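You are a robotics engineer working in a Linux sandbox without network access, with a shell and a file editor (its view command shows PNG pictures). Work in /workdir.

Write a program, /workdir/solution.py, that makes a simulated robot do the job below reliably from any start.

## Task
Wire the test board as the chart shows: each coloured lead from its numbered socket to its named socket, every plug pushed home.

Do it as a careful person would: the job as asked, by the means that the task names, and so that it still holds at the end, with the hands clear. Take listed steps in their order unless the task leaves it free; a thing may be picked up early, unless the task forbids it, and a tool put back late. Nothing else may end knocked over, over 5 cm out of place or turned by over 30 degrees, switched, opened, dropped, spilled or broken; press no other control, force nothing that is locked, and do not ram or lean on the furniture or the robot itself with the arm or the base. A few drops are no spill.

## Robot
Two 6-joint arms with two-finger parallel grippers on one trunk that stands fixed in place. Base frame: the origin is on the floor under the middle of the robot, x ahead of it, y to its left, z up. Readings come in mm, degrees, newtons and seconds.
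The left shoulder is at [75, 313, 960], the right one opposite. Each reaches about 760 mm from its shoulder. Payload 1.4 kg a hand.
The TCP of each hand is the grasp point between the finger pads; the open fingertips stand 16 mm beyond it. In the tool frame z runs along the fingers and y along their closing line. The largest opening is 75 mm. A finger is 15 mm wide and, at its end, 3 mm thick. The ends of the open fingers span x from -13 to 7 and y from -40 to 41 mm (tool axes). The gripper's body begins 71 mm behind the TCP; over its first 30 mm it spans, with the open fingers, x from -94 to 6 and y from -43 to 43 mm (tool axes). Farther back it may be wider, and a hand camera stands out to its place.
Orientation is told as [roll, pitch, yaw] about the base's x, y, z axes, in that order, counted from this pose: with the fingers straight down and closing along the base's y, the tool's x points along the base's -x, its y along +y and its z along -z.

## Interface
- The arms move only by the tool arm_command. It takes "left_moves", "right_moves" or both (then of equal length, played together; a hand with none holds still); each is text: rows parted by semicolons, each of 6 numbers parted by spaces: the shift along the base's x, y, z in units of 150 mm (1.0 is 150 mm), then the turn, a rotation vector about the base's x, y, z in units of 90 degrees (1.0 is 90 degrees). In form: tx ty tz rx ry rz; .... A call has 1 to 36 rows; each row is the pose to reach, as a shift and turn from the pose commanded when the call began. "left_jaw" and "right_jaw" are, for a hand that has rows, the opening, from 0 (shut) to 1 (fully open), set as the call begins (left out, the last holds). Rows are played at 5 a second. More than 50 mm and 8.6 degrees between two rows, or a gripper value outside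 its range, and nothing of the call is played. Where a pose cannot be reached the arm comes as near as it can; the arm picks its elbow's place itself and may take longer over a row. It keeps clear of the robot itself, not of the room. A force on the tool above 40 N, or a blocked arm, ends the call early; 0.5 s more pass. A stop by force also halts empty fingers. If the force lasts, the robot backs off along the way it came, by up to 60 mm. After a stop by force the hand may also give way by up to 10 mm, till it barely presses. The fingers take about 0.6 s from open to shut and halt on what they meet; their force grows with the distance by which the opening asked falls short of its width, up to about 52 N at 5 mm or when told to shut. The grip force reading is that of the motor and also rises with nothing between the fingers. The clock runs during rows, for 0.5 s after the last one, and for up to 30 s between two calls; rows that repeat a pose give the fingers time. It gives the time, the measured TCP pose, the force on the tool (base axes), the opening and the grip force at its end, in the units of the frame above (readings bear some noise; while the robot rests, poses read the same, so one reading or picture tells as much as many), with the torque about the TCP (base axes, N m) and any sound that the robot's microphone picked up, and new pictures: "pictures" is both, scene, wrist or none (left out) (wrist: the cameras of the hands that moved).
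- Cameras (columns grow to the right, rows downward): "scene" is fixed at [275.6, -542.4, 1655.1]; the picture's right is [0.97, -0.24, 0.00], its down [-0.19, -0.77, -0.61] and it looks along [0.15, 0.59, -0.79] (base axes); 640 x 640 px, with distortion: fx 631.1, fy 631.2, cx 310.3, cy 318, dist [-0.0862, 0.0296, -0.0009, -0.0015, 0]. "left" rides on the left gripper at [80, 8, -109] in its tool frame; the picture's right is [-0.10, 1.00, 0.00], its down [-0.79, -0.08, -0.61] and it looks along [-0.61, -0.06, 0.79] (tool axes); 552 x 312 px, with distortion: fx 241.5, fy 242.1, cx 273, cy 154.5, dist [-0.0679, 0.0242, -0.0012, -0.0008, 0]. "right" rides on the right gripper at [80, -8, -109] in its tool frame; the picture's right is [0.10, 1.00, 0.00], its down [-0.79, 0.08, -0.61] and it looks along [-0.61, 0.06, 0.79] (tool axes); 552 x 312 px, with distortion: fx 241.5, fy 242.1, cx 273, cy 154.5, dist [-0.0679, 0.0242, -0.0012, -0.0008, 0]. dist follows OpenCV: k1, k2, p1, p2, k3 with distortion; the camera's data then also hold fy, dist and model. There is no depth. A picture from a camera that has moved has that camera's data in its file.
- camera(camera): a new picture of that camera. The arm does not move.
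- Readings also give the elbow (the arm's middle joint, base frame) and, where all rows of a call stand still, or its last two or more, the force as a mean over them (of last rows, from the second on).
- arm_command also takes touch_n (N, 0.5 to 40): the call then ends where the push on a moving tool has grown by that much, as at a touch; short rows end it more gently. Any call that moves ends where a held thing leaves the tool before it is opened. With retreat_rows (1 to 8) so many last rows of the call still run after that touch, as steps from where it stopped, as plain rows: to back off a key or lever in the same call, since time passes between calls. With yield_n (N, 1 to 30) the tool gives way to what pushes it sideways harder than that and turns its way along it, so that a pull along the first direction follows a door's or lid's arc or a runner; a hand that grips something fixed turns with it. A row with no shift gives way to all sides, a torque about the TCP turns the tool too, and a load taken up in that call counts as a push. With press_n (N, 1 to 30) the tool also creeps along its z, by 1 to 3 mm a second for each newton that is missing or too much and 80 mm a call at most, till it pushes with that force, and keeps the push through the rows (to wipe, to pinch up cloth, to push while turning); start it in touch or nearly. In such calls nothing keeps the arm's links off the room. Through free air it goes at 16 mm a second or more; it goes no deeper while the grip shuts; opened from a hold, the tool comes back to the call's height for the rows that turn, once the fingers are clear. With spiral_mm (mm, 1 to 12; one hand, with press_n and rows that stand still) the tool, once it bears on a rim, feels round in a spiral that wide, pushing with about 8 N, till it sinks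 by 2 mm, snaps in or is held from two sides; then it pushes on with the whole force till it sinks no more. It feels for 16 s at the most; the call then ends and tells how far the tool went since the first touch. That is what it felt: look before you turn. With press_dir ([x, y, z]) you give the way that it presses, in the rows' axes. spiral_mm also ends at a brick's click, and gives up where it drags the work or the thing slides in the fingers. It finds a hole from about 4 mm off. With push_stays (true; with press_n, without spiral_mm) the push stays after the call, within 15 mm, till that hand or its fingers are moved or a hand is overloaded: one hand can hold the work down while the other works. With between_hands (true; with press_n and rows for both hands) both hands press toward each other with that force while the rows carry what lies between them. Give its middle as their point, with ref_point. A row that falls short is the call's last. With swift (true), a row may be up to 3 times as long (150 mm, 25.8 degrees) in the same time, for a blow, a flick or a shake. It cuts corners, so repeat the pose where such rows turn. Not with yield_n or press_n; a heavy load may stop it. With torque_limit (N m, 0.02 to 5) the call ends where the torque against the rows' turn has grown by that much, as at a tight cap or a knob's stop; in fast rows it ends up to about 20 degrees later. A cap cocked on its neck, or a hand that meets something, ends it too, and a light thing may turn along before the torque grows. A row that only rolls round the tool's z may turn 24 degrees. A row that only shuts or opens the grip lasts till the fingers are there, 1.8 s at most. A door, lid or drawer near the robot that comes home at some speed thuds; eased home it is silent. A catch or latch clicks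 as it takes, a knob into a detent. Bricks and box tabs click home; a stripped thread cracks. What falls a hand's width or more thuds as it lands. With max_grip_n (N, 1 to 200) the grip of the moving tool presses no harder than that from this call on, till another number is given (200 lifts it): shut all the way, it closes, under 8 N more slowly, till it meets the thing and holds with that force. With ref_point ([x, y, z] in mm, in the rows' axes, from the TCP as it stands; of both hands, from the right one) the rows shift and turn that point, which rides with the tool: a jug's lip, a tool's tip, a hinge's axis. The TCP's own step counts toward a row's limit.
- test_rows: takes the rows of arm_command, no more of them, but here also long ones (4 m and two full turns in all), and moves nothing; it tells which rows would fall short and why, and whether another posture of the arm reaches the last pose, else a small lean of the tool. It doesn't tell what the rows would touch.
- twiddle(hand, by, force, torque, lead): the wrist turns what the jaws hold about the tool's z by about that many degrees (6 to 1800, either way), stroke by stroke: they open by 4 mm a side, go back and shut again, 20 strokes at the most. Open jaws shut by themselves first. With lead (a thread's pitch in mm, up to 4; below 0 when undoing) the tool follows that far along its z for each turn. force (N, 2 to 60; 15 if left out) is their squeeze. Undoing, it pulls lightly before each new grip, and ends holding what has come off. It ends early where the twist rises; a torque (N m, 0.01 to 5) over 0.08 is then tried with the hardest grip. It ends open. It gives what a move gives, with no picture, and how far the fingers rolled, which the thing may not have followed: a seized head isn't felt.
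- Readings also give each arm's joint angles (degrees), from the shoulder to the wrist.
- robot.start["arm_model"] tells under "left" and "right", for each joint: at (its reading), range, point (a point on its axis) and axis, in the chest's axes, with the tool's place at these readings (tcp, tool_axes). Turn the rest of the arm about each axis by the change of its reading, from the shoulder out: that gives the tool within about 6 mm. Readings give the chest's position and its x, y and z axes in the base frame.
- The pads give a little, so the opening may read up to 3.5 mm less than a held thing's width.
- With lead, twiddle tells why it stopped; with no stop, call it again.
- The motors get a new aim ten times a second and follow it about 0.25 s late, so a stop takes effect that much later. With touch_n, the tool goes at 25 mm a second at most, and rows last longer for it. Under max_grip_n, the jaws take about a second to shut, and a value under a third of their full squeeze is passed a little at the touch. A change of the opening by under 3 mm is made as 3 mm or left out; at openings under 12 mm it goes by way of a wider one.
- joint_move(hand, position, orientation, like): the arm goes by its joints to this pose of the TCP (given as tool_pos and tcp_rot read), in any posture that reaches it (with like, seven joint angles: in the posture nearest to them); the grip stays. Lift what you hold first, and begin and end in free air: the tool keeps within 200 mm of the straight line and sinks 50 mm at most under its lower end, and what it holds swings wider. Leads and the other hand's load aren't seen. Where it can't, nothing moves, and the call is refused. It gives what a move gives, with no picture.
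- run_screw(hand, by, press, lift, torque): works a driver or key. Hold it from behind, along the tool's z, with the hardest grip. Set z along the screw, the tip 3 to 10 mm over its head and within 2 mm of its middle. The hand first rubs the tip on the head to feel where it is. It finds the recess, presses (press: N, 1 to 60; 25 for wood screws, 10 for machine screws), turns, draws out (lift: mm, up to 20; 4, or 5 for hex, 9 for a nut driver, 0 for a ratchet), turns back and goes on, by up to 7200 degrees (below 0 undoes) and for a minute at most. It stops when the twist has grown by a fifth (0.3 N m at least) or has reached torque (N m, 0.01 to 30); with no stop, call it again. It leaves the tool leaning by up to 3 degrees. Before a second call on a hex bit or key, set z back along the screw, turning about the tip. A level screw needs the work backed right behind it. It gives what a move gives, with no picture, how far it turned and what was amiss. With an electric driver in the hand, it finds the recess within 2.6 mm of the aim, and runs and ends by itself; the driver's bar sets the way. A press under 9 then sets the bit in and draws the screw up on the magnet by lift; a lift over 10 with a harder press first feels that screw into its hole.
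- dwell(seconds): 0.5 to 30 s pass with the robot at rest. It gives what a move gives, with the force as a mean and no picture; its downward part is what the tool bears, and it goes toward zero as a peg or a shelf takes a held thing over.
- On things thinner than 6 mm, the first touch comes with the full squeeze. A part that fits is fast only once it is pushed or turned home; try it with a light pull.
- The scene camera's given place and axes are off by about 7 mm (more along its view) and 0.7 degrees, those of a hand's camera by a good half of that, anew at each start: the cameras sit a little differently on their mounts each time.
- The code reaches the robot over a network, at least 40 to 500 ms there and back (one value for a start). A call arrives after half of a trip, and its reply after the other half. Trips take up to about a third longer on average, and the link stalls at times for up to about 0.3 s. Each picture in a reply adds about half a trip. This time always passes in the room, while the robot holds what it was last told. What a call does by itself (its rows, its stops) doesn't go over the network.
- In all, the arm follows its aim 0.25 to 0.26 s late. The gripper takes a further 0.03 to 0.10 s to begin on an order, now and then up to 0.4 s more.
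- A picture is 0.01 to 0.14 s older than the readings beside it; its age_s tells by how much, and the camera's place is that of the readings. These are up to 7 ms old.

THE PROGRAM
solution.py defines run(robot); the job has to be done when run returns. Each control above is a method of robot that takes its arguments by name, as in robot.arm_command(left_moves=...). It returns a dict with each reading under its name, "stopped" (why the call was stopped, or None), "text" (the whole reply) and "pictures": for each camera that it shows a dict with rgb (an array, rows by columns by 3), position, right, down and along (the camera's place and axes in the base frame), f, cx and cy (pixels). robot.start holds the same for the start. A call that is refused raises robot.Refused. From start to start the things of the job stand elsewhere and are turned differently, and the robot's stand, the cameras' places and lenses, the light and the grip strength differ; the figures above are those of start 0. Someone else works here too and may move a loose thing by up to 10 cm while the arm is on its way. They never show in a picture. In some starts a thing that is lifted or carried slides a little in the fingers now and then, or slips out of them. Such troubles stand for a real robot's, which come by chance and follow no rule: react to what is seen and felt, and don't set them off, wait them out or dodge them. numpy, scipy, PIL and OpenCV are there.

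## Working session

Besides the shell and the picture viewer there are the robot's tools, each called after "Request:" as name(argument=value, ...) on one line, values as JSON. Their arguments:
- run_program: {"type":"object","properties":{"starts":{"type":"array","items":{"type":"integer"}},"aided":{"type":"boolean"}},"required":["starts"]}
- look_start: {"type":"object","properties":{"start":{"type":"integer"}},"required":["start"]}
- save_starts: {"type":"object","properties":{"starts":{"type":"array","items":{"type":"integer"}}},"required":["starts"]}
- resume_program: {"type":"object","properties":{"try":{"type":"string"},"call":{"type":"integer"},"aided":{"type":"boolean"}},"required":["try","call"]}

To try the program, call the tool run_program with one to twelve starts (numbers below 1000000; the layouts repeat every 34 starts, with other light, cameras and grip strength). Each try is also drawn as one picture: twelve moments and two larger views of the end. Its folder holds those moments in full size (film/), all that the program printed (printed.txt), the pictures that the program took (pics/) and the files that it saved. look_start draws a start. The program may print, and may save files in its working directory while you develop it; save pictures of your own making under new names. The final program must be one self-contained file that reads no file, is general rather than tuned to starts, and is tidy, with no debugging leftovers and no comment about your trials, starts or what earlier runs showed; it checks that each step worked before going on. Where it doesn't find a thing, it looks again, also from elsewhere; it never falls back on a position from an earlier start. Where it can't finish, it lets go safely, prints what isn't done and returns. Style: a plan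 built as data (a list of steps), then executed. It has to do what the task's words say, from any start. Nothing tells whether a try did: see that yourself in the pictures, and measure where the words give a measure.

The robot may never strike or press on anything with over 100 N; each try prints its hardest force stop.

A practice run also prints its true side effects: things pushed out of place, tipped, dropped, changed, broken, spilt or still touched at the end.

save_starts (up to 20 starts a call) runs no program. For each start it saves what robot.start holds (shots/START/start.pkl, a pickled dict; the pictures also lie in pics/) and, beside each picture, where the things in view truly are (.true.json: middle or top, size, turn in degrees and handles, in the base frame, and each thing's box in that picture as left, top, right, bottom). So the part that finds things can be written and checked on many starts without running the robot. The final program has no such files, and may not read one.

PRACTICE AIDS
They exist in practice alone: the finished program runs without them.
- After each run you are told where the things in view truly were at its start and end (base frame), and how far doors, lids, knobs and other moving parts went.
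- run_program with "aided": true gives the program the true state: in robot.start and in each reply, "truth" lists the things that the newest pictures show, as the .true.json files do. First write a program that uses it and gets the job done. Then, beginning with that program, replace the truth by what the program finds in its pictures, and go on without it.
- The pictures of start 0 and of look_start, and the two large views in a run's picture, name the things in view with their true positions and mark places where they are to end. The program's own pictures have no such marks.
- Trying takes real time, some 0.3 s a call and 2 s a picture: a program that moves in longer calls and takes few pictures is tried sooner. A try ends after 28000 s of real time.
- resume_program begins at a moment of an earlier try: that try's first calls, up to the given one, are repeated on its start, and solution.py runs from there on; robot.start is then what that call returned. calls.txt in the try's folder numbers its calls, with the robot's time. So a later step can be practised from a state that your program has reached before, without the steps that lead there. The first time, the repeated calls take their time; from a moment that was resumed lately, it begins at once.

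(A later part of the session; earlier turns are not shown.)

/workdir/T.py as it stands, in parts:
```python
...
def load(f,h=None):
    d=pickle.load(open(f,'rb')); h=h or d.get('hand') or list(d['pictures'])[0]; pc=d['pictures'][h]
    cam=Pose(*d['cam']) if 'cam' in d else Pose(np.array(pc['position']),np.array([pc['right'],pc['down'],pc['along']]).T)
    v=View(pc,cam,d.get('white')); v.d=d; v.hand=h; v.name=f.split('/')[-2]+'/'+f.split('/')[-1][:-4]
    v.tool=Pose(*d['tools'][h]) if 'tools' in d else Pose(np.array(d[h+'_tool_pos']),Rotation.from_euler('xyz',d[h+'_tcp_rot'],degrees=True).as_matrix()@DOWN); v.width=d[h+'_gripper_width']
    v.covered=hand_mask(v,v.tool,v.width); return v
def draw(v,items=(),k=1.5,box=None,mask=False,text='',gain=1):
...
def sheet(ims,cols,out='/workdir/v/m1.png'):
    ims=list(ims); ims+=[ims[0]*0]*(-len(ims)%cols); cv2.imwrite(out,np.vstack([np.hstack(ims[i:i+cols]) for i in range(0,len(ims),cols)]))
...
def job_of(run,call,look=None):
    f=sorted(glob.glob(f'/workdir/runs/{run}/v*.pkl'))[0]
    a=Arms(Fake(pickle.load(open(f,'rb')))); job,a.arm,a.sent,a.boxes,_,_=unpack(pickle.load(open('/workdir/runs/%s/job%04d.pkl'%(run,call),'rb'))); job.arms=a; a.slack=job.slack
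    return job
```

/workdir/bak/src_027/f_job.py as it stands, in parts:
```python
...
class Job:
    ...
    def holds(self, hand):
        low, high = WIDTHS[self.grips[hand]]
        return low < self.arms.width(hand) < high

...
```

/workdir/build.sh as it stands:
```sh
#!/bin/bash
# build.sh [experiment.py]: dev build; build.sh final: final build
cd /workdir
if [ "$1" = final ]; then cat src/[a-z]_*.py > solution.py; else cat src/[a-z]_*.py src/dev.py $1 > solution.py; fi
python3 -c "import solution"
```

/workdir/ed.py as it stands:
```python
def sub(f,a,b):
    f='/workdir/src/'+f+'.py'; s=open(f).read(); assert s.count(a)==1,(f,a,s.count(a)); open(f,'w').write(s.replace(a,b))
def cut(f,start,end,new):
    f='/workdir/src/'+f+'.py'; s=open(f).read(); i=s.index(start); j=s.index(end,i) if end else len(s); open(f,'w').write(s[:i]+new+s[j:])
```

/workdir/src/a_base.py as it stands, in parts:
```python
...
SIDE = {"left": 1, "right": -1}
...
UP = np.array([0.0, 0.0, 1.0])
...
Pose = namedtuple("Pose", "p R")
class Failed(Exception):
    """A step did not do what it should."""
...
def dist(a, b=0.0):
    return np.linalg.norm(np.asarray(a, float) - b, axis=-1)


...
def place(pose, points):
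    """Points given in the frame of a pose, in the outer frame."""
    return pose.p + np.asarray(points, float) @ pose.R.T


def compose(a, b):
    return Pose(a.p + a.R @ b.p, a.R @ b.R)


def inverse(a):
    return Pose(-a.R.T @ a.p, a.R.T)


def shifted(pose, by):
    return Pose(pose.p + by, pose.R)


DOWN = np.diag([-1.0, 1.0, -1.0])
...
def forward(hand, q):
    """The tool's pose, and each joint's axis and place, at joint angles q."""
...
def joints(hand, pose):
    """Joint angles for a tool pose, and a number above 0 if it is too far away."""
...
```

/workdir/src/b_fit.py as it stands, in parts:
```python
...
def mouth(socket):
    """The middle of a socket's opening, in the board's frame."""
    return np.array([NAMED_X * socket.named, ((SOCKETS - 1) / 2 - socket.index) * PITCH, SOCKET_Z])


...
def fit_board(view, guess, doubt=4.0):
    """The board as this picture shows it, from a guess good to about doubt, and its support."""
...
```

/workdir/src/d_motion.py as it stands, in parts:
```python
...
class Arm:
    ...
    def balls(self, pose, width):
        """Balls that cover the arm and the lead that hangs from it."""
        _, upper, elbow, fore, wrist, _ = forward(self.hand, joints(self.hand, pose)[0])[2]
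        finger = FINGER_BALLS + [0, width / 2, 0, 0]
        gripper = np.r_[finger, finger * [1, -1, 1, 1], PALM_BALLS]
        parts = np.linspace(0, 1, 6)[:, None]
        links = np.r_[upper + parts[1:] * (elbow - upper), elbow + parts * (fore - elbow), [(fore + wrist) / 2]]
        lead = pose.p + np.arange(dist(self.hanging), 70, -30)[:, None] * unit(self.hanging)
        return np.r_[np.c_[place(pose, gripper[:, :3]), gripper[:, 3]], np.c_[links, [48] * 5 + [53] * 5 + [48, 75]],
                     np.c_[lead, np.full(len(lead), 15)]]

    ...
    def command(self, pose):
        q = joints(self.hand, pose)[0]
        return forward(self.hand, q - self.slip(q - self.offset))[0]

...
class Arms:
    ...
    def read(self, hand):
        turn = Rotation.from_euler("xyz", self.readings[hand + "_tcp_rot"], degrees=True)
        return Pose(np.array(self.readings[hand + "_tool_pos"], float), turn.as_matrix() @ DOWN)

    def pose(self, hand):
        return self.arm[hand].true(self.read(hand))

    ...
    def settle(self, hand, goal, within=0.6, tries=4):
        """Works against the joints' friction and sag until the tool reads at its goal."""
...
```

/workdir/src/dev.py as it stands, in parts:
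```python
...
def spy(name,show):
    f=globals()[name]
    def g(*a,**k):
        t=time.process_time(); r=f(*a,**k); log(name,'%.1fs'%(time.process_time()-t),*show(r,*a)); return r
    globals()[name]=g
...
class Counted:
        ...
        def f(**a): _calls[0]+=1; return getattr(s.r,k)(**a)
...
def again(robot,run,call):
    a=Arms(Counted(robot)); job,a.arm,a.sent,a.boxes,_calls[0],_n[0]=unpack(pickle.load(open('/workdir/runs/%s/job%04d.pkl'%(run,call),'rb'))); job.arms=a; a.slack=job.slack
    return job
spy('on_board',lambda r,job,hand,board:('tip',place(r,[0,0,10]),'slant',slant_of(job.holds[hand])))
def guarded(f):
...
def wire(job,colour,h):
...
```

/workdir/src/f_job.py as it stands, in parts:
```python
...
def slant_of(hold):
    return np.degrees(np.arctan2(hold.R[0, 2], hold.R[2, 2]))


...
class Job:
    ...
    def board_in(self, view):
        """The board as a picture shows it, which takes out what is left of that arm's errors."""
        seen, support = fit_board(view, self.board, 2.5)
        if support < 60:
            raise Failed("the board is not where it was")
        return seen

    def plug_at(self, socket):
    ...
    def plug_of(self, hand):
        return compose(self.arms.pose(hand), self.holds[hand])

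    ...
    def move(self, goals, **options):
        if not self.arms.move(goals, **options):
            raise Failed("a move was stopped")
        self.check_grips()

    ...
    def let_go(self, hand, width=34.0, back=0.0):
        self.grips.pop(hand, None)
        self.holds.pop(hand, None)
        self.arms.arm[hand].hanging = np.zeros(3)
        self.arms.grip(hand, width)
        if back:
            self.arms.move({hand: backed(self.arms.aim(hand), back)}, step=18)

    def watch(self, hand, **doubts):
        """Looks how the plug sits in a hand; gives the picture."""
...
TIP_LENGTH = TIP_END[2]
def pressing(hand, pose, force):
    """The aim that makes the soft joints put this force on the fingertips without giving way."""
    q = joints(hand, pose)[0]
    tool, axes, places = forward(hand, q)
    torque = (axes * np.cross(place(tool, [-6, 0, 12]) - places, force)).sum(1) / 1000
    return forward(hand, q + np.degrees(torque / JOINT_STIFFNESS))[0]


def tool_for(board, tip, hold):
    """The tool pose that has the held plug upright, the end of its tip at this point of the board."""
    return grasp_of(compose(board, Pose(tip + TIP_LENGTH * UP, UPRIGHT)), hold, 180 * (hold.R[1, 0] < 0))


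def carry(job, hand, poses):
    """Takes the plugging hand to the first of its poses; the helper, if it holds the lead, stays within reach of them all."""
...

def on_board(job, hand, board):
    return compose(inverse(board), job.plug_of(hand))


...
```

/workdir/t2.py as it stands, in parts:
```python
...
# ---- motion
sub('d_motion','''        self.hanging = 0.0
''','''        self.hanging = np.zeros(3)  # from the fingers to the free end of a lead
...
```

```bash
cd /workdir; cat > e1.py <<'E'
from ed import *
sub('d_motion','''        _, upper, elbow, fore, wrist, _ = forward(self.hand, joints(self.hand, pose)[0])[2]
''','''        _, axes, (_, upper, elbow, fore, wrist, _) = forward(self.hand, joints(self.hand, pose)[0])
        motor = SIDE[self.hand] * axes[4]
''')
sub('d_motion','''elbow + parts * (fore - elbow), [(fore + wrist) / 2]]''','''elbow + parts * (fore - elbow),
                      [(fore + wrist) / 2 + 35 * motor, wrist + 68 * motor]]''')
sub('d_motion','[48, 75]],','[50, 50, 44]],')
sub('f_job','''        """The board as a picture shows it, which takes out what is left of that arm's errors."""
        seen, support = fit_board(view, self.board, 2.5)
        if support < 60:
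            raise Failed("the board is not where it was")
        return seen
''','''        """The board as a picture shows it, if clearly, which takes out what is left of that arm's errors."""
        seen, support = fit_board(view, self.board, 2.0)
        return seen if support > 30 else self.board
''')
s=open('src/f_job.py').read()
s=s[:s.index('def on_board(')]+'''def tip_from(job, hand, board, hole):
    """Where the end of the held plug is, from a socket's opening in the board's axes."""
    return place(compose(inverse(board), job.plug_of(hand)), TIP_LENGTH * UP) - hole


def feel_for_opening(job, hand, board, hole, span):
    """Sets the tip down short of an opening and nudges it forward; tells whether it has sunk in."""
    arms, level = job.arms, -np.inf
    goal = tool_for(board, hole + [-span, 0, 3], job.holds[hand])
    arms.settle(hand, goal, 0.7, 2)
    aim = shifted(arms.aim(hand), goal.p - arms.pose(hand).p - 3 * UP)
    for _ in range(int(2 * span) + 5):
        job.move({hand: pressing(hand, aim, -2.5 * UP)}, rest=1)
        tip = tip_from(job, hand, board, hole)
        level = max(level, tip[2])
        if tip[2] < min(level - 1.8, -1.0):
            return True
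        if tip[0] > span + 1:
            break
        aim = shifted(aim, board.R @ [1.3, -0.5 * tip[1], 0])
    return False


def push_home(job, hand, board, hole):
    """Pushes a plug on, harder and harder; tells whether it snapped home."""
    arms, axes = job.arms, job.arms.pose(hand).R
    for force in (7, 9, 11, 13, 15, 18, 21, 24, 28, 32, 36):
        job.move({hand: pressing(hand, Pose(arms.pose(hand).p - 2 * UP, axes), -force * UP)}, step=20, rest=1)
        depth = -tip_from(job, hand, board, hole)[2]
        if "snap" in arms.readings["text"]:
            return True
        if force > 14 and depth < 3:
            break
    return False


def plug_in(job, hand, socket):
    """Finds a socket's opening with the tip, pushes the plug home and lets go of it."""
    arms, hole, board = job.arms, mouth(socket), job.board
    carry(job, hand, [tool_for(board, hole + z * UP, job.holds[hand]) for z in (45, -TIP_LENGTH)])
    for span, doubt in ((3.5, 1.5), (5.0, 3.0), (6.5, 5.0)):
        job.move({hand: tool_for(board, hole + 15 * UP, job.holds[hand])}, step=12, rest=2)
        board = job.board_in(job.watch(hand, across=1.0, along=3.0, slant=doubt))
        home = feel_for_opening(job, hand, board, hole, span) and push_home(job, hand, board, hole)
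        job.move({hand: pressing(hand, arms.pose(hand), -3 * UP)}, step=20, rest=1)
        if home:
            job.seated.add(socket)
            job.anchor = None if job.anchor else socket
            return job.let_go(hand, 28.0, back=80)
        job.move({hand: shifted(arms.pose(hand), 20 * UP)}, step=8)
    raise Failed("the plug did not go home")
'''
open('src/f_job.py','w').write(s)
sub('dev',"spy('on_board',lambda r,job,hand,board:('tip',place(r,[0,0,10]),'slant',slant_of(job.holds[hand])))","spy('tip_from',lambda r,*a:(r,))")
E
python3 e1.py; cat > t1.py <<'E'
exec(open('T.py').read())
job=job_of('028_start11',142); a=job.arms
def P(p,r): return Pose(np.array(p,float),Rotation.from_euler('xyz',r,degrees=True).as_matrix()@DOWN)
L=P([462,107.1,861.8],[0.6,-49.3,-7.8]); R=P([429.6,47.9,1066.6],[156.4,-83.7,-91])
for nm,(l,r) in dict(true=(L,R),read=(a.arm['left'].command(L),a.arm['right'].command(R))).items():
    A=a.arm['left'].balls(l,15); B=a.arm['right'].balls(r,15)
    D=dist(A[:,None,:3],B[:,:3])-A[:,3:]-B[:,3]
    print(nm,[(int(i),int(j),round(D[i,j])) for i,j in zip(*np.unravel_index(np.argsort(D.ravel())[:5],D.shape))])
E
python3 t1.py
cat > exp.py <<'E'
import os
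@guarded
def run(robot):
    k=int(os.getcwd().split('start')[-1].split('_')[0])
    r,call,cs={0:('028_start0',88,['green']),2:('028_start2',141,['red','green']),11:('028_start11',142,['red','green'])}[k]
    job=again(robot,r,call)
    for c in cs: wire(job,c,'left')
E
./build.sh exp.py
```

```text
true [(33, 0, -8), (33, 1, -3), (33, 2, 5), (33, 6, 7), (33, 7, 12)]
read [(33, 0, -3), (33, 1, 4), (33, 6, 6), (33, 7, 13), (33, 2, 13)]
```

Request:
resume_program(try="028_start0", call=88, aided=true)

```text
start 0: the program ran to its end; ended at 324 s after 59 calls; force stops 0; side effects: none; picture: runs/029_start0/film.png
truly, at the start (base frame, mm): red lead middle [463.0, -318.0, 744.0]; red plug middle [450.0, -218.0, 749.0], turned -4.0 degrees; red plug middle [492.0, -220.0, 747.0], turned -6.0 degrees; green lead middle [576.0, 424.0, 745.0]; green plug middle [532.0, 328.0, 747.0], turned 164.0 degrees; green plug middle [572.0, 329.0, 747.0], turned 162.0 degrees; blue lead middle [646.0, -258.0, 743.0]; blue plug middle [618.0, -162.0, 747.0], turned 4.0 degrees; blue plug middle [660.0, -159.0, 747.0], turned 5.0 degrees; orange lead middle [344.0, 314.0, 743.0]; orange plug middle [349.0, 213.0, 747.0], turned -165.0 degrees; orange plug middle [389.0, 224.0, 747.0], turned -165.0 degrees; purple lead middle [598.0, 425.0, 744.0]; purple plug middle [642.0, 331.0, 747.0], turned -147.0 degrees; purple plug middle [671.0, 360.0, 747.0], turned -147.0 degrees; brown lead middle [572.0, -289.0, 743.0]
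truly, at the end (base frame, mm): red lead middle [463.0, -318.0, 744.0]; red plug middle [450.0, -218.0, 749.0], turned -4.0 degrees; red plug middle [492.0, -220.0, 747.0], turned -6.0 degrees; green lead middle [502.0, 151.0, 815.0]; green plug middle [478.0, 165.0, 788.0], turned 91.0 degrees; green plug middle [573.0, 207.0, 788.0], turned 90.0 degrees; blue lead middle [646.0, -258.0, 743.0]; blue plug middle [618.0, -162.0, 747.0], turned 4.0 degrees; blue plug middle [660.0, -159.0, 747.0], turned 5.0 degrees; orange lead middle [344.0, 314.0, 743.0]; orange plug middle [349.0, 213.0, 747.0], turned -165.0 degrees; orange plug middle [389.0, 224.0, 747.0], turned -165.0 degrees; purple lead middle [430.0, 57.0, 756.0]; purple plug middle [398.0, 150.0, 747.0], turned -174.0 degrees; purple plug middle [440.0, 160.0, 761.0], turned -175.0 degrees; brown lead middle [572.0, -289.0, 743.0]
```

```bash
cd /workdir; ./L 029_start0 110 . 150
```

```text
mv l t 219.5 [556.4 209.3 856.5] [0.5 -49.6 -0.4] err [-4 -0.8 -0.1] F [-4.16 0.78 0.64] w 15.1  
mv r t 219.5 [519.3 100.1 1023.4] [-94.9 -0 131.2] err [-1.2 -0.1 1.8] F [-2.6 -3.12 1.57] w 14.8  
mv l t 221.5 [558.2 209.8 828.2] [0.5 -49.8 -0.3] err [-2.2 -0.4 1.6] F [-0.05 -0.45 2.18] w 15.1  
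look l 31 [green [514 121 1023] -158 91 green [576 204 816] 89 2]
held_plug 0.0s 59.79 [12.6 -0.1 23.1] slant 50.77 lean 1.17 centre [567.9 209.7 815.1]
mv l t 224 [556.9 212.2 815.2] [-0 -49.6 0.7] err [-0.9 -0.3 1.8] F [-0.28 -0.73 1.85] w 15.1  
mv l t 225.6 [555.6 213.6 812.3] [-0 -49.5 0.8] err [-0.8 1 0.4] F [0.65 -0.54 1.55] w 15.1  
mv l t 227 [553.9 212.8 808.6] [-0.2 -49.8 0.8] err [5 0.2 5.6] F [-0.2 -0.2 3.5] w 15.1  
tip_from 0.0s [-5 0.5 -2]
mv l t 228.3 [554.8 212.6 808.1] [-0.3 -49.9 0.8] err [4.6 0.3 5.1] F [-4.2 1 3.2] w 15.1  
tip_from 0.0s [-4 0.2 -2.5]
mv l t 229.7 [555 212.5 808] [-0.2 -49.7 0.8] err [3.4 0.3 5] F [-5.1 1.6 4.1] w 15.1  
tip_from 0.0s [-4 0.2 -2.6]
mv l t 231.2 [555.5 212.4 807.5] [-0.1 -49.4 0.8] err [2.6 0.2 4.6] F [-7.2 1.2 7] w 15.1  
tip_from 0.0s [-3.7 0.1 -3.1]
mv l t 232.6 [555.7 212.2 807.2] [-0.2 -49.2 0.7] err [1.5 0.1 4.2] F [-8.3 1.5 7.7] w 15.1  
tip_from 0.0s [-3.6 -0.1 -3.5]
mv l t 233.9 [556 212.6 805.9] [-0.1 -48.9 0.7] err [0.6 0.4 3] F [-7 0.9 5.7] w 15.1  
tip_from 0.0s [-3.4 0.3 -4.8]
mv l t 235.6 [554.4 210.6 803.2] [-0.1 -48.9 0.7] err [18.9 -5.2 17.8] F [0.6 -0.3 9.5] w 15.1  
tip_from 0.0s [-5.1 -1.7 -7.5]
mv l t 236.9 [553.4 209.7 801.8] [-0 -49 0.5] err [25.7 -5.2 23.9] F [-1.1 1.4 11.6] w 15.1  
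tip_from 0.0s [-6 -2.6 -8.9]
mv l t 238.4 [552.1 209.9 799.8] [-0 -49.1 0.5] err [31.6 -5.3 28] F [-1.6 1.2 12.9] w 15.1  
tip_from 0.0s [-7.2 -2.3 -10.9]
mv l t 239.8 [551.3 209.4 795.8] [0.2 -49.2 0.4] err [38.5 -7 30.4] F [1.2 0.3 11.7] w 15.1  [heard: snap]
tip_from 0.0s [-7.8 -2.7 -15]
mv l t 241.6 [554.2 209.7 799] [0.3 -50.2 0.4] err [11.5 -1.2 11.4] F [-4.7 0.9 6.2] w 15.1  
mv l t 244.6 [545.5 211.5 791] [1 -47.6 -0.2] err [2.9 0.6 3.4] F [-0.12 0.16 1.48] w 28.2  
mv l t 246.6 [487 209.7 842.1] [1.1 -46.9 -0.8] err [2.7 -0.2 -0.2] F [4.2 -1 -1.3] w 28.2  
KEEP in call 106 real 19:09:40 t 246.6 {right: front}
look r 32 [green [514 121 1023] -158 91 green [573 207 788] 90 3]
held_plug 0.1s 37.52 [-10.9 0.2 9.9] slant 86.94 lean 90.61 centre [511.7 123.3 1023.7]
mv l t 249.1 [486.5 209.5 842.1] [1.1 -46.9 -0.8] err [2.3 -0.4 -0.2] F [2.5 -0.3 -1] w 31.2  
meeting 0.4s left [504.6 62.8 959.4] [23.2 -55.4 -108.6] 38.05 right [512.2 38.6 928.4] [-50.7 -73.6 139.9] 24.64 margin 29.66
mv r t 254.7 [513.4 37.5 929.6] [-51.1 -73.3 140.2] err [1.2 -1.1 1.2] F [-3.9 -1.11 0.35] w 14.8  
mv l t 254.7 [495.2 121.4 997.1] [23.5 -55.2 -108.4] err [-0.1 -0.4 1.1] F [-4.33 -0.5 -1.36] w 31.2  
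look r 33 [green [510 48 950] 2 16 green [573 207 788] 90 3]
held_plug 0.0s 45.06 [-11 0.1 9.9] slant 86.51 lean 15.45 centre [508.5 50.7 949.4]
look l 34 [green [510 48 950] 2 16 green [573 207 788] 90 3]
plug_near 0.2s 56.92 d [-1.7 1.4 -0.1] turn 0.5 [506.8 52.3 949.8] wide 1 lean 15
mv l t 258.7 [500.4 83.7 975.7] [23.7 -55.4 -109.2] err [-0.2 -0.5 2] F [-0.62 0.59 2.05] w 31.2  
look l 35 [green [510 48 950] 2 16 green [573 207 788] 90 3]
plug_near 0.0s 52.72 d [-0.8 -1.2 0.2] turn 2.28 [506.1 51.1 950] wide 3 lean 15
mv l t 261.6 [503.9 62.9 960.7] [23.1 -56 -106.7] err [0.5 0.4 1.9] F [0.94 0.85 1.56] w 31.2  
mv l t 263.2 [503.6 62.4 959.6] [22.6 -56 -105.9] err [0.9 0.6 0.7] F [1.15 0.98 1.53] w 31  
mv l t 264.7 [503.4 62 959.4] [22 -56 -105.1] err [1.1 0.6 -0.6] F [-0.73 1.3 -0.57] w 31  
mv l t 267.8 [503.2 61.9 959.4] [22.1 -55.8 -105.3] err [0.9 0.5 -0.6] F [-2.27 0.76 -0.01] w 15.3  
mv r t 269.8 [511.9 38.2 929.1] [-50.5 -73.5 139.8] err [-0.3 -0.4 0.7] F [-0.54 -0.35 -0.4] w 33.9  
mv r t 271.6 [512.3 -31.6 941.5] [-50.5 -73.4 139.4] err [2.4 -1.4 0.6] F [4.7 0.5 -1.1] w 33.9  
mv r t 277.2 [278.6 -428.6 1000.3] [0.1 -0.3 0.3] err [-1.4 1.4 0.3] F [-2.35 0.61 -1.07] w 33.9  
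KEEP handed call 120 real 19:10:06 t 277.2 {left: neck}
mv l t 282.4 [466.5 165 855.5] [0 -49.9 0.4] err [0.7 -2.3 0.4] F [-2.53 2.04 0.67] w 15.3  
mv l t 284.4 [464.7 166.7 824.9] [0.3 -49.7 0.3] err [-1 -0.6 -0.2] F [0.54 -0.33 1.74] w 15.3  
look l 36 [green [481 163 813] 88 1 green [573 207 788] 90 3]
held_plug 0.0s 47.76 [10.6 -0 22.6] slant 49.6 lean 0.87 centre [475.2 166.7 813.7]
mv l t 286.9 [462.1 167.7 814.3] [-0.4 -49.9 1] err [-0.1 -0.5 0.9] F [0.93 -0.28 1.64] w 15.3  
mv l t 288.5 [461 167.5 812.2] [-0.9 -49.8 1.6] err [0 -0.5 0.9] F [0.15 -0.11 1.68] w 15.3  
mv l t 289.9 [458.9 169.1 808.3] [-0.8 -49.6 1.6] err [4.8 -1 6.4] F [-2.3 -0.4 9.7] w 15.3  
tip_from 0.0s [-5.4 1.6 -0.6]
mv l t 291.4 [459 168.9 808.2] [-0.8 -49.7 1.6] err [3.6 -0.4 6.3] F [-4.5 1.9 9.9] w 15.3  
tip_from 0.0s [-5.2 1.4 -0.7]
mv l t 292.8 [462.3 168.2 808.1] [-0.8 -50 1.7] err [5.6 -0.4 6.1] F [-1.6 -0.4 3.5] w 15.1  
tip_from 0.0s [-1.8 0.6 -0.8]
mv l t 294.2 [462.4 168.2 807.2] [-0.7 -49.8 1.7] err [4.4 -0.1 5.2] F [-2.5 1.6 3.3] w 15.1  
tip_from 0.0s [-1.7 0.7 -1.7]
mv l t 295.6 [462.5 167.6 806.8] [-0.5 -49.6 1.4] err [3.2 -0.4 4.9] F [-4.9 1.5 5.8] w 15.1  
tip_from 0.0s [-1.8 0.1 -2.1]
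mv l t 296.9 [463 167.8 806.7] [-0.1 -49.1 1.3] err [2.4 -0.1 4.7] F [-8 3.8 8.7] w 15.1  
tip_from 0.0s [-1.6 0.5 -2.4]
mv l t 298.4 [463.6 167.8 806.6] [0.1 -48.9 1.1] err [1.7 0.1 4.6] F [-8.6 2.9 8.6] w 15.1  
tip_from 0.0s [-1.1 0.6 -2.5]
mv l t 299.9 [461.8 166.9 805.2] [0.3 -48.6 0.7] err [16.9 -6.4 16.3] F [-2.2 0.6 9.9] w 15.1  
tip_from 0.0s [-3.1 -0.3 -3.9]
mv l t 301.4 [460.7 166 803.6] [0 -48.8 1.1] err [23.1 -8.2 20.2] F [2 0 7.4] w 15.1  
tip_from 0.0s [-4.1 -1.2 -5.5]
mv l t 302.8 [459 165.9 802.1] [0.1 -49 0.9] err [28 -9.1 24.2] F [4.6 0.7 6.1] w 15.1  
tip_from 0.0s [-5.6 -1.3 -6.9]
mv l t 304.3 [458.2 165.8 800.8] [-0.2 -49.3 1.2] err [34.4 -10.9 28.1] F [3.2 0.7 9.7] w 15.1  
tip_from 0.0s [-6.3 -1.5 -8.2]
mv l t 305.7 [457.8 166.1 799.6] [-0.1 -49.4 1.3] err [40.6 -12.4 31.9] F [2.4 0.4 11.6] w 15.1  
tip_from 0.0s [-6.7 -1.1 -9.3]
mv l t 307.1 [454.9 166.7 796.9] [0.1 -49.1 1.2] err [46.7 -14.7 35.6] F [3.7 -0.5 13.9] w 15.1  
tip_from 0.0s [-9.7 -0.3 -12.1]
mv l t 308.5 [454.5 166.9 795.5] [-0.3 -49.3 1.3] err [58 -18.1 41.5] F [7.6 -2.8 13] w 15.1  
tip_from 0.0s [-10 -0.3 -13.5]
mv l t 309.9 [453.3 167.1 793.6] [-0.5 -49.2 1.4] err [66.1 -21 45.5] F [9.5 -2.5 13] w 15.1  
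tip_from 0.0s [-11.3 -0.2 -15.4]
mv l t 311.3 [451.8 167 790] [-0.5 -48.9 1.5] err [77.9 -25.2 49.1] F [7.1 -0.5 17.7] w 15.1  [heard: snap]
tip_from 0.0s [-13 -0.3 -19.1]
mv l t 313.5 [458.6 164.8 798.6] [-0.8 -51.5 2.3] err [14.7 -4.5 15.4] F [7.1 1.5 0.4] w 15.1  
mv l t 315.5 [450.5 166.8 790.7] [0.4 -49.1 1] err [6.6 -2.6 7.4] F [0.47 0.83 4.67] w 28.1  
mv l t 317.6 [387.6 167.7 836.6] [0.7 -47.1 -0] err [2.1 -0.5 -1.4] F [3.9 -1 -0.8] w 28.2  
KEEP in call 144 real 19:10:39 t 317.6 {}
mv l t 319.8 [418.3 63.5 927] [0.4 -35.2 -0.3] err [-0.6 0.7 -0.5] F [-1.42 1.76 -0.17] w 28.2  
look l 37 [green [478 165 788] 91 4 green [573 207 788] 90 2]
mv l t 323.9 [279.8 428.7 997.6] [0.3 -0.3 0.3] err [-0.2 -1.3 -2.4] F [-3.21 -0.61 -1.78] w 28.2  
mv r t 323.9 [278.7 -428.6 1000.2] [0.1 -0.2 0.3] err [-1.3 1.4 0.2] F [-0.58 -0.32 -0.39] w 33.9  
KEEP done call 147 real 19:10:41 t 323.9 {}
```

View /workdir/runs/029_start0/film.png

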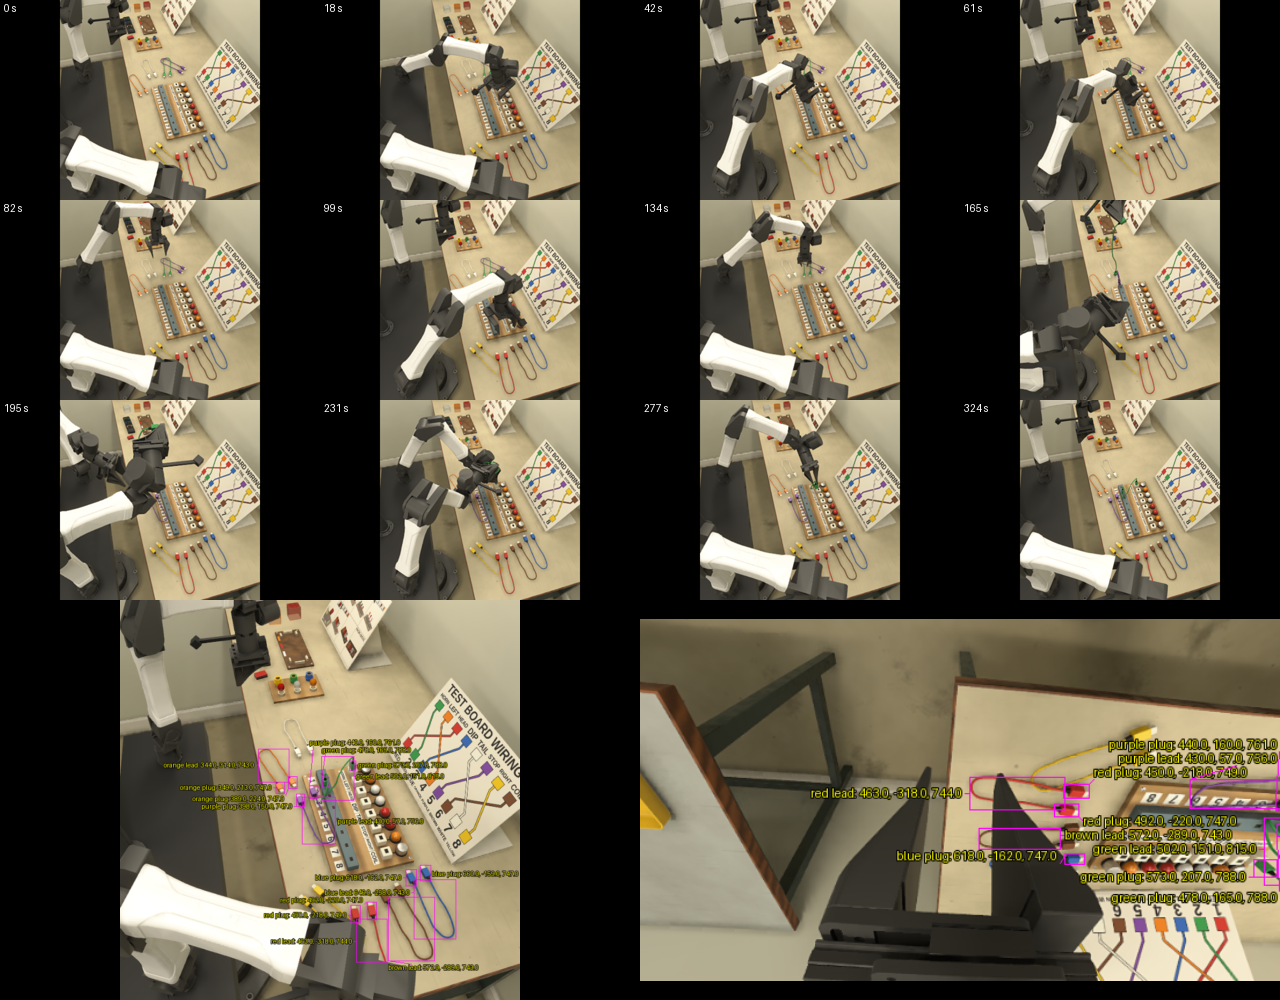

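```bash
cd /workdir; cp -r src bak/src_029; cat > t1.py <<'E'
exec(open('T.py').read())
ims=[draw(load(f),k=1.4,gain=1.1) for f in ['runs/029_start0/v037.pkl','runs/029_start0/v036.pkl','runs/028_start0/v020.pkl','runs/028_start0/v021.pkl']]
sheet(ims,2)
E
python3 t1.py; ./L 028_start0 200 . 130 | sed -n '/KEEP scanned/,/KEEP given/p' | grep -v '^look' | head -24
```

```text
KEEP scanned call 44 real 19:01:11 t 107.5 {}
lying_plugs 1.7s green [103 [523 333 746] -106 101 [563 334 747] -106]
lying_plugs 1.8s green [93 [564 336 746] -107 80 [524 335 746] -106]
mv r t 119 [278.4 -430.8 1001] [-0 -0.1 -0.2] err [-1.6 -0.8 1] F [-0.39 0.77 -0.38] w 75  
mv l t 123.1 [519.1 354.7 859.5] [-0.2 9.7 92.5] err [0.7 1.1 2.4] F [-1.37 -0.03 0.35] w 75  
lying_plugs 0.6s green [79 [564 334 745] -108 78 [524 333 746] -106]
plan_pick 0.1s left rear [520.6 321.3 746.1] [-75 0]
mv l t 126.1 [518.7 353.8 858.9] [-0.1 9.8 92.4] err [0.2 0.2 1.8] F [-0.01 0.11 0.26] w 30.3  
mv l t 133.9 [529.5 352.9 813.6] [-0 -14.9 -105.8] err [0.1 1.1 1.2] F [-2.88 -0.34 0.24] w 30.3  
plug_near 0.0s 68.24 d [-0.4 -1.5 -0.1] turn 1.07 [523.6 331.3 745.9] wide -16 lean 90
mv l t 136.7 [528.5 343 779.6] [0 -14.9 -106.4] err [1.9 1.4 3.3] F [-0.34 0.02 1.77] w 30.3  
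plug_near 0.0s 61.62 d [0.1 -0.3 -0.4] turn 0.85 [523.7 331.1 745.4] wide -16 lean 91
mv l t 139 [524.5 340.9 772.8] [-0.4 -15 -106.2] err [-0.3 0.8 -0.1] F [5.29 0.72 -1.19] w 30.3  
mv l t 141 [527 340.8 759.5] [-0.1 -14.9 -106.3] err [0.1 0.3 1.6] F [-3.98 -0.15 1.18] w 30.3  
mv l t 142.6 [526.9 341.4 757.8] [-0.2 -15.2 -106] err [0.4 0.5 1.5] F [-5.37 -0.57 1.51] w 30.3  
mv l t 145.6 [527 341.6 757.6] [-0.2 -15.2 -105.8] err [0.5 0.7 1.3] F [-3.78 -0.34 0.56] w 15.1  
mv l t 147.6 [526 340.7 814.6] [-0.3 -15.2 -105.9] err [-0.5 -0.2 -1.7] F [1.4 -0.3 -3] w 15.1  
mv l t 152 [527.4 340.5 996.1] [0.3 -59.6 -55.3] err [1 -0.5 -3.9] F [4.61 2.54 0.68] w 15.1  
mv l t 155.7 [526.2 339.3 1264.9] [-173.3 -85.5 138.2] err [-0.2 -1.6 -5.1] F [0.58 0.59 -2.11] w 15.1  
KEEP picked call 60 real 19:01:47 t 155.7 {left: rear}
held_plug 0.0s 36.95 [-18.6 -0.5 18.5] slant -76.09 lean 170.57 centre [538.4 330.2 1273.6]
mv r t 158.1 [277.7 -430.7 1000.8] [0.1 -0 -0] err [-2.3 -0.7 0.8] F [1.1 -0.64 0.71] w 29.7  
meeting 1.0s left [397.4 13.2 1263] [-75.7 -3.4 13.5] 35 right [427.2 -9.9 1257.3] [-105 -0.5 178.1] 26.49 margin 50.2
mv l t 168.8 [395.9 12.6 1262.3] [-75.3 -3.7 13.7] err [-1.6 -0.6 -0.7] F [-1.2 0.73 -1.11] w 15.1  
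```

View /workdir/v/m1.png

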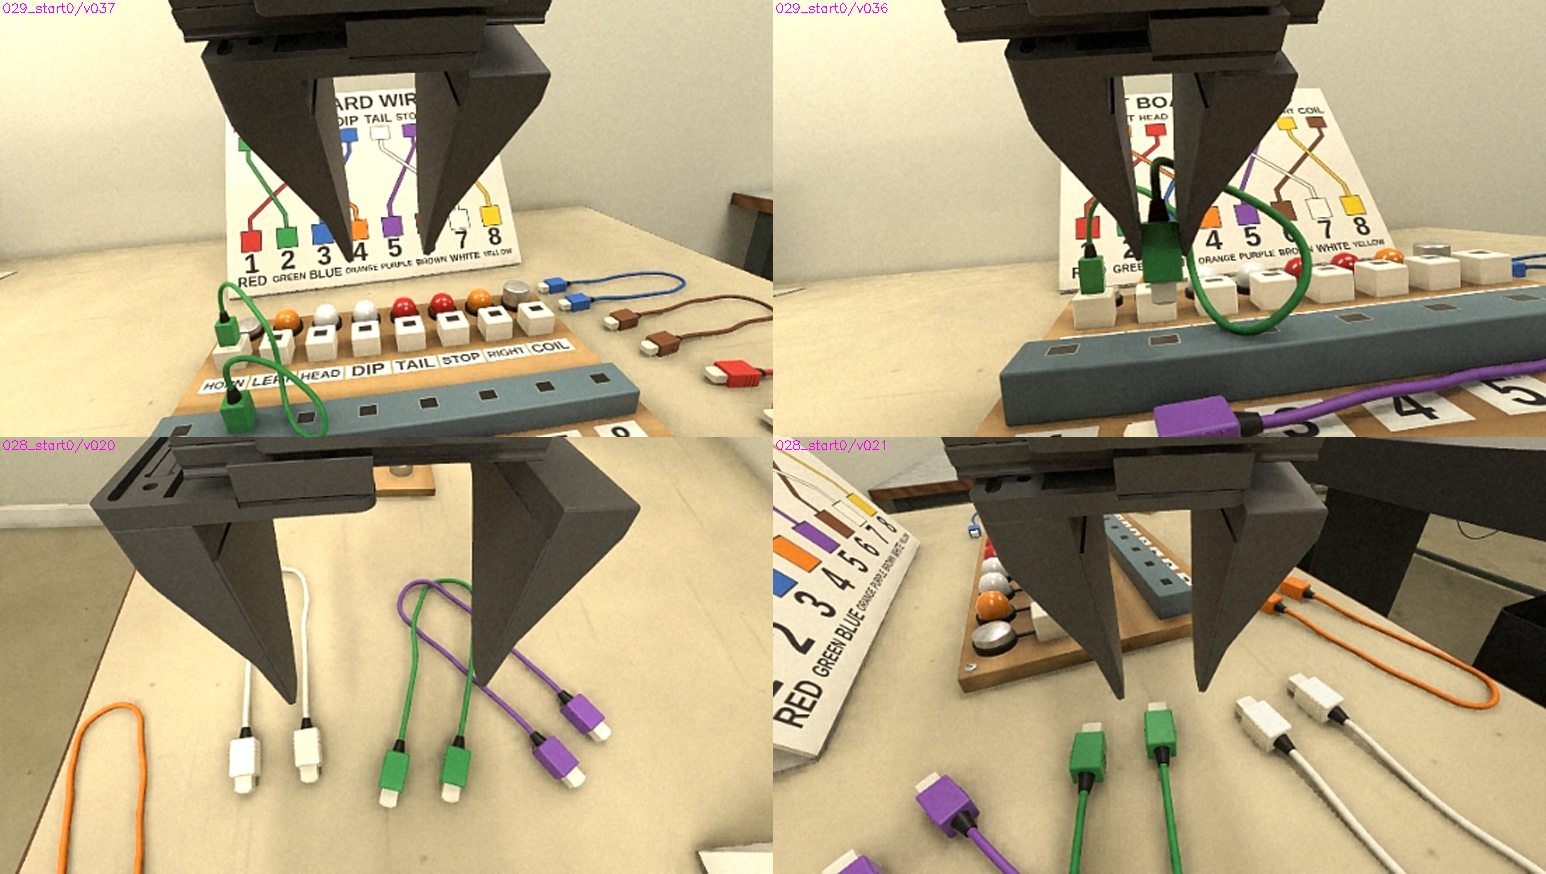

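```bash
cd /workdir; ls runs/028_start0/film runs/029_start0/film; python3 -c "
import cv2,glob,numpy as np
fs=[f for r in ('028','029') for f in sorted(glob.glob('runs/%s_start0/film/*'%r)) if 150<int(f.split('_')[-1][:-5])<200]
print(fs)
ims=[cv2.resize(cv2.imread(f)[0:400,170:450],None,fx=1.6,fy=1.6,interpolation=cv2.INTER_CUBIC) for f in fs[:4]]
cv2.imwrite('v/m1.png',np.hstack(ims))"
```

```text
runs/028_start0/film:
00_0s.png
01_18s.png
02_32s.png
03_56s.png
04_67s.png
05_88s.png
06_99s.png
07_126s.png
08_141s.png
09_175s.png
10_195s.png
11_231s.png

runs/029_start0/film:
00_0s.png
01_18s.png
02_42s.png
03_61s.png
04_82s.png
05_99s.png
06_134s.png
07_165s.png
08_195s.png
09_231s.png
10_277s.png
11_324s.png
['runs/028_start0/film/09_175s.png', 'runs/028_start0/film/10_195s.png', 'runs/029_start0/film/07_165s.png', 'runs/029_start0/film/08_195s.png']
```

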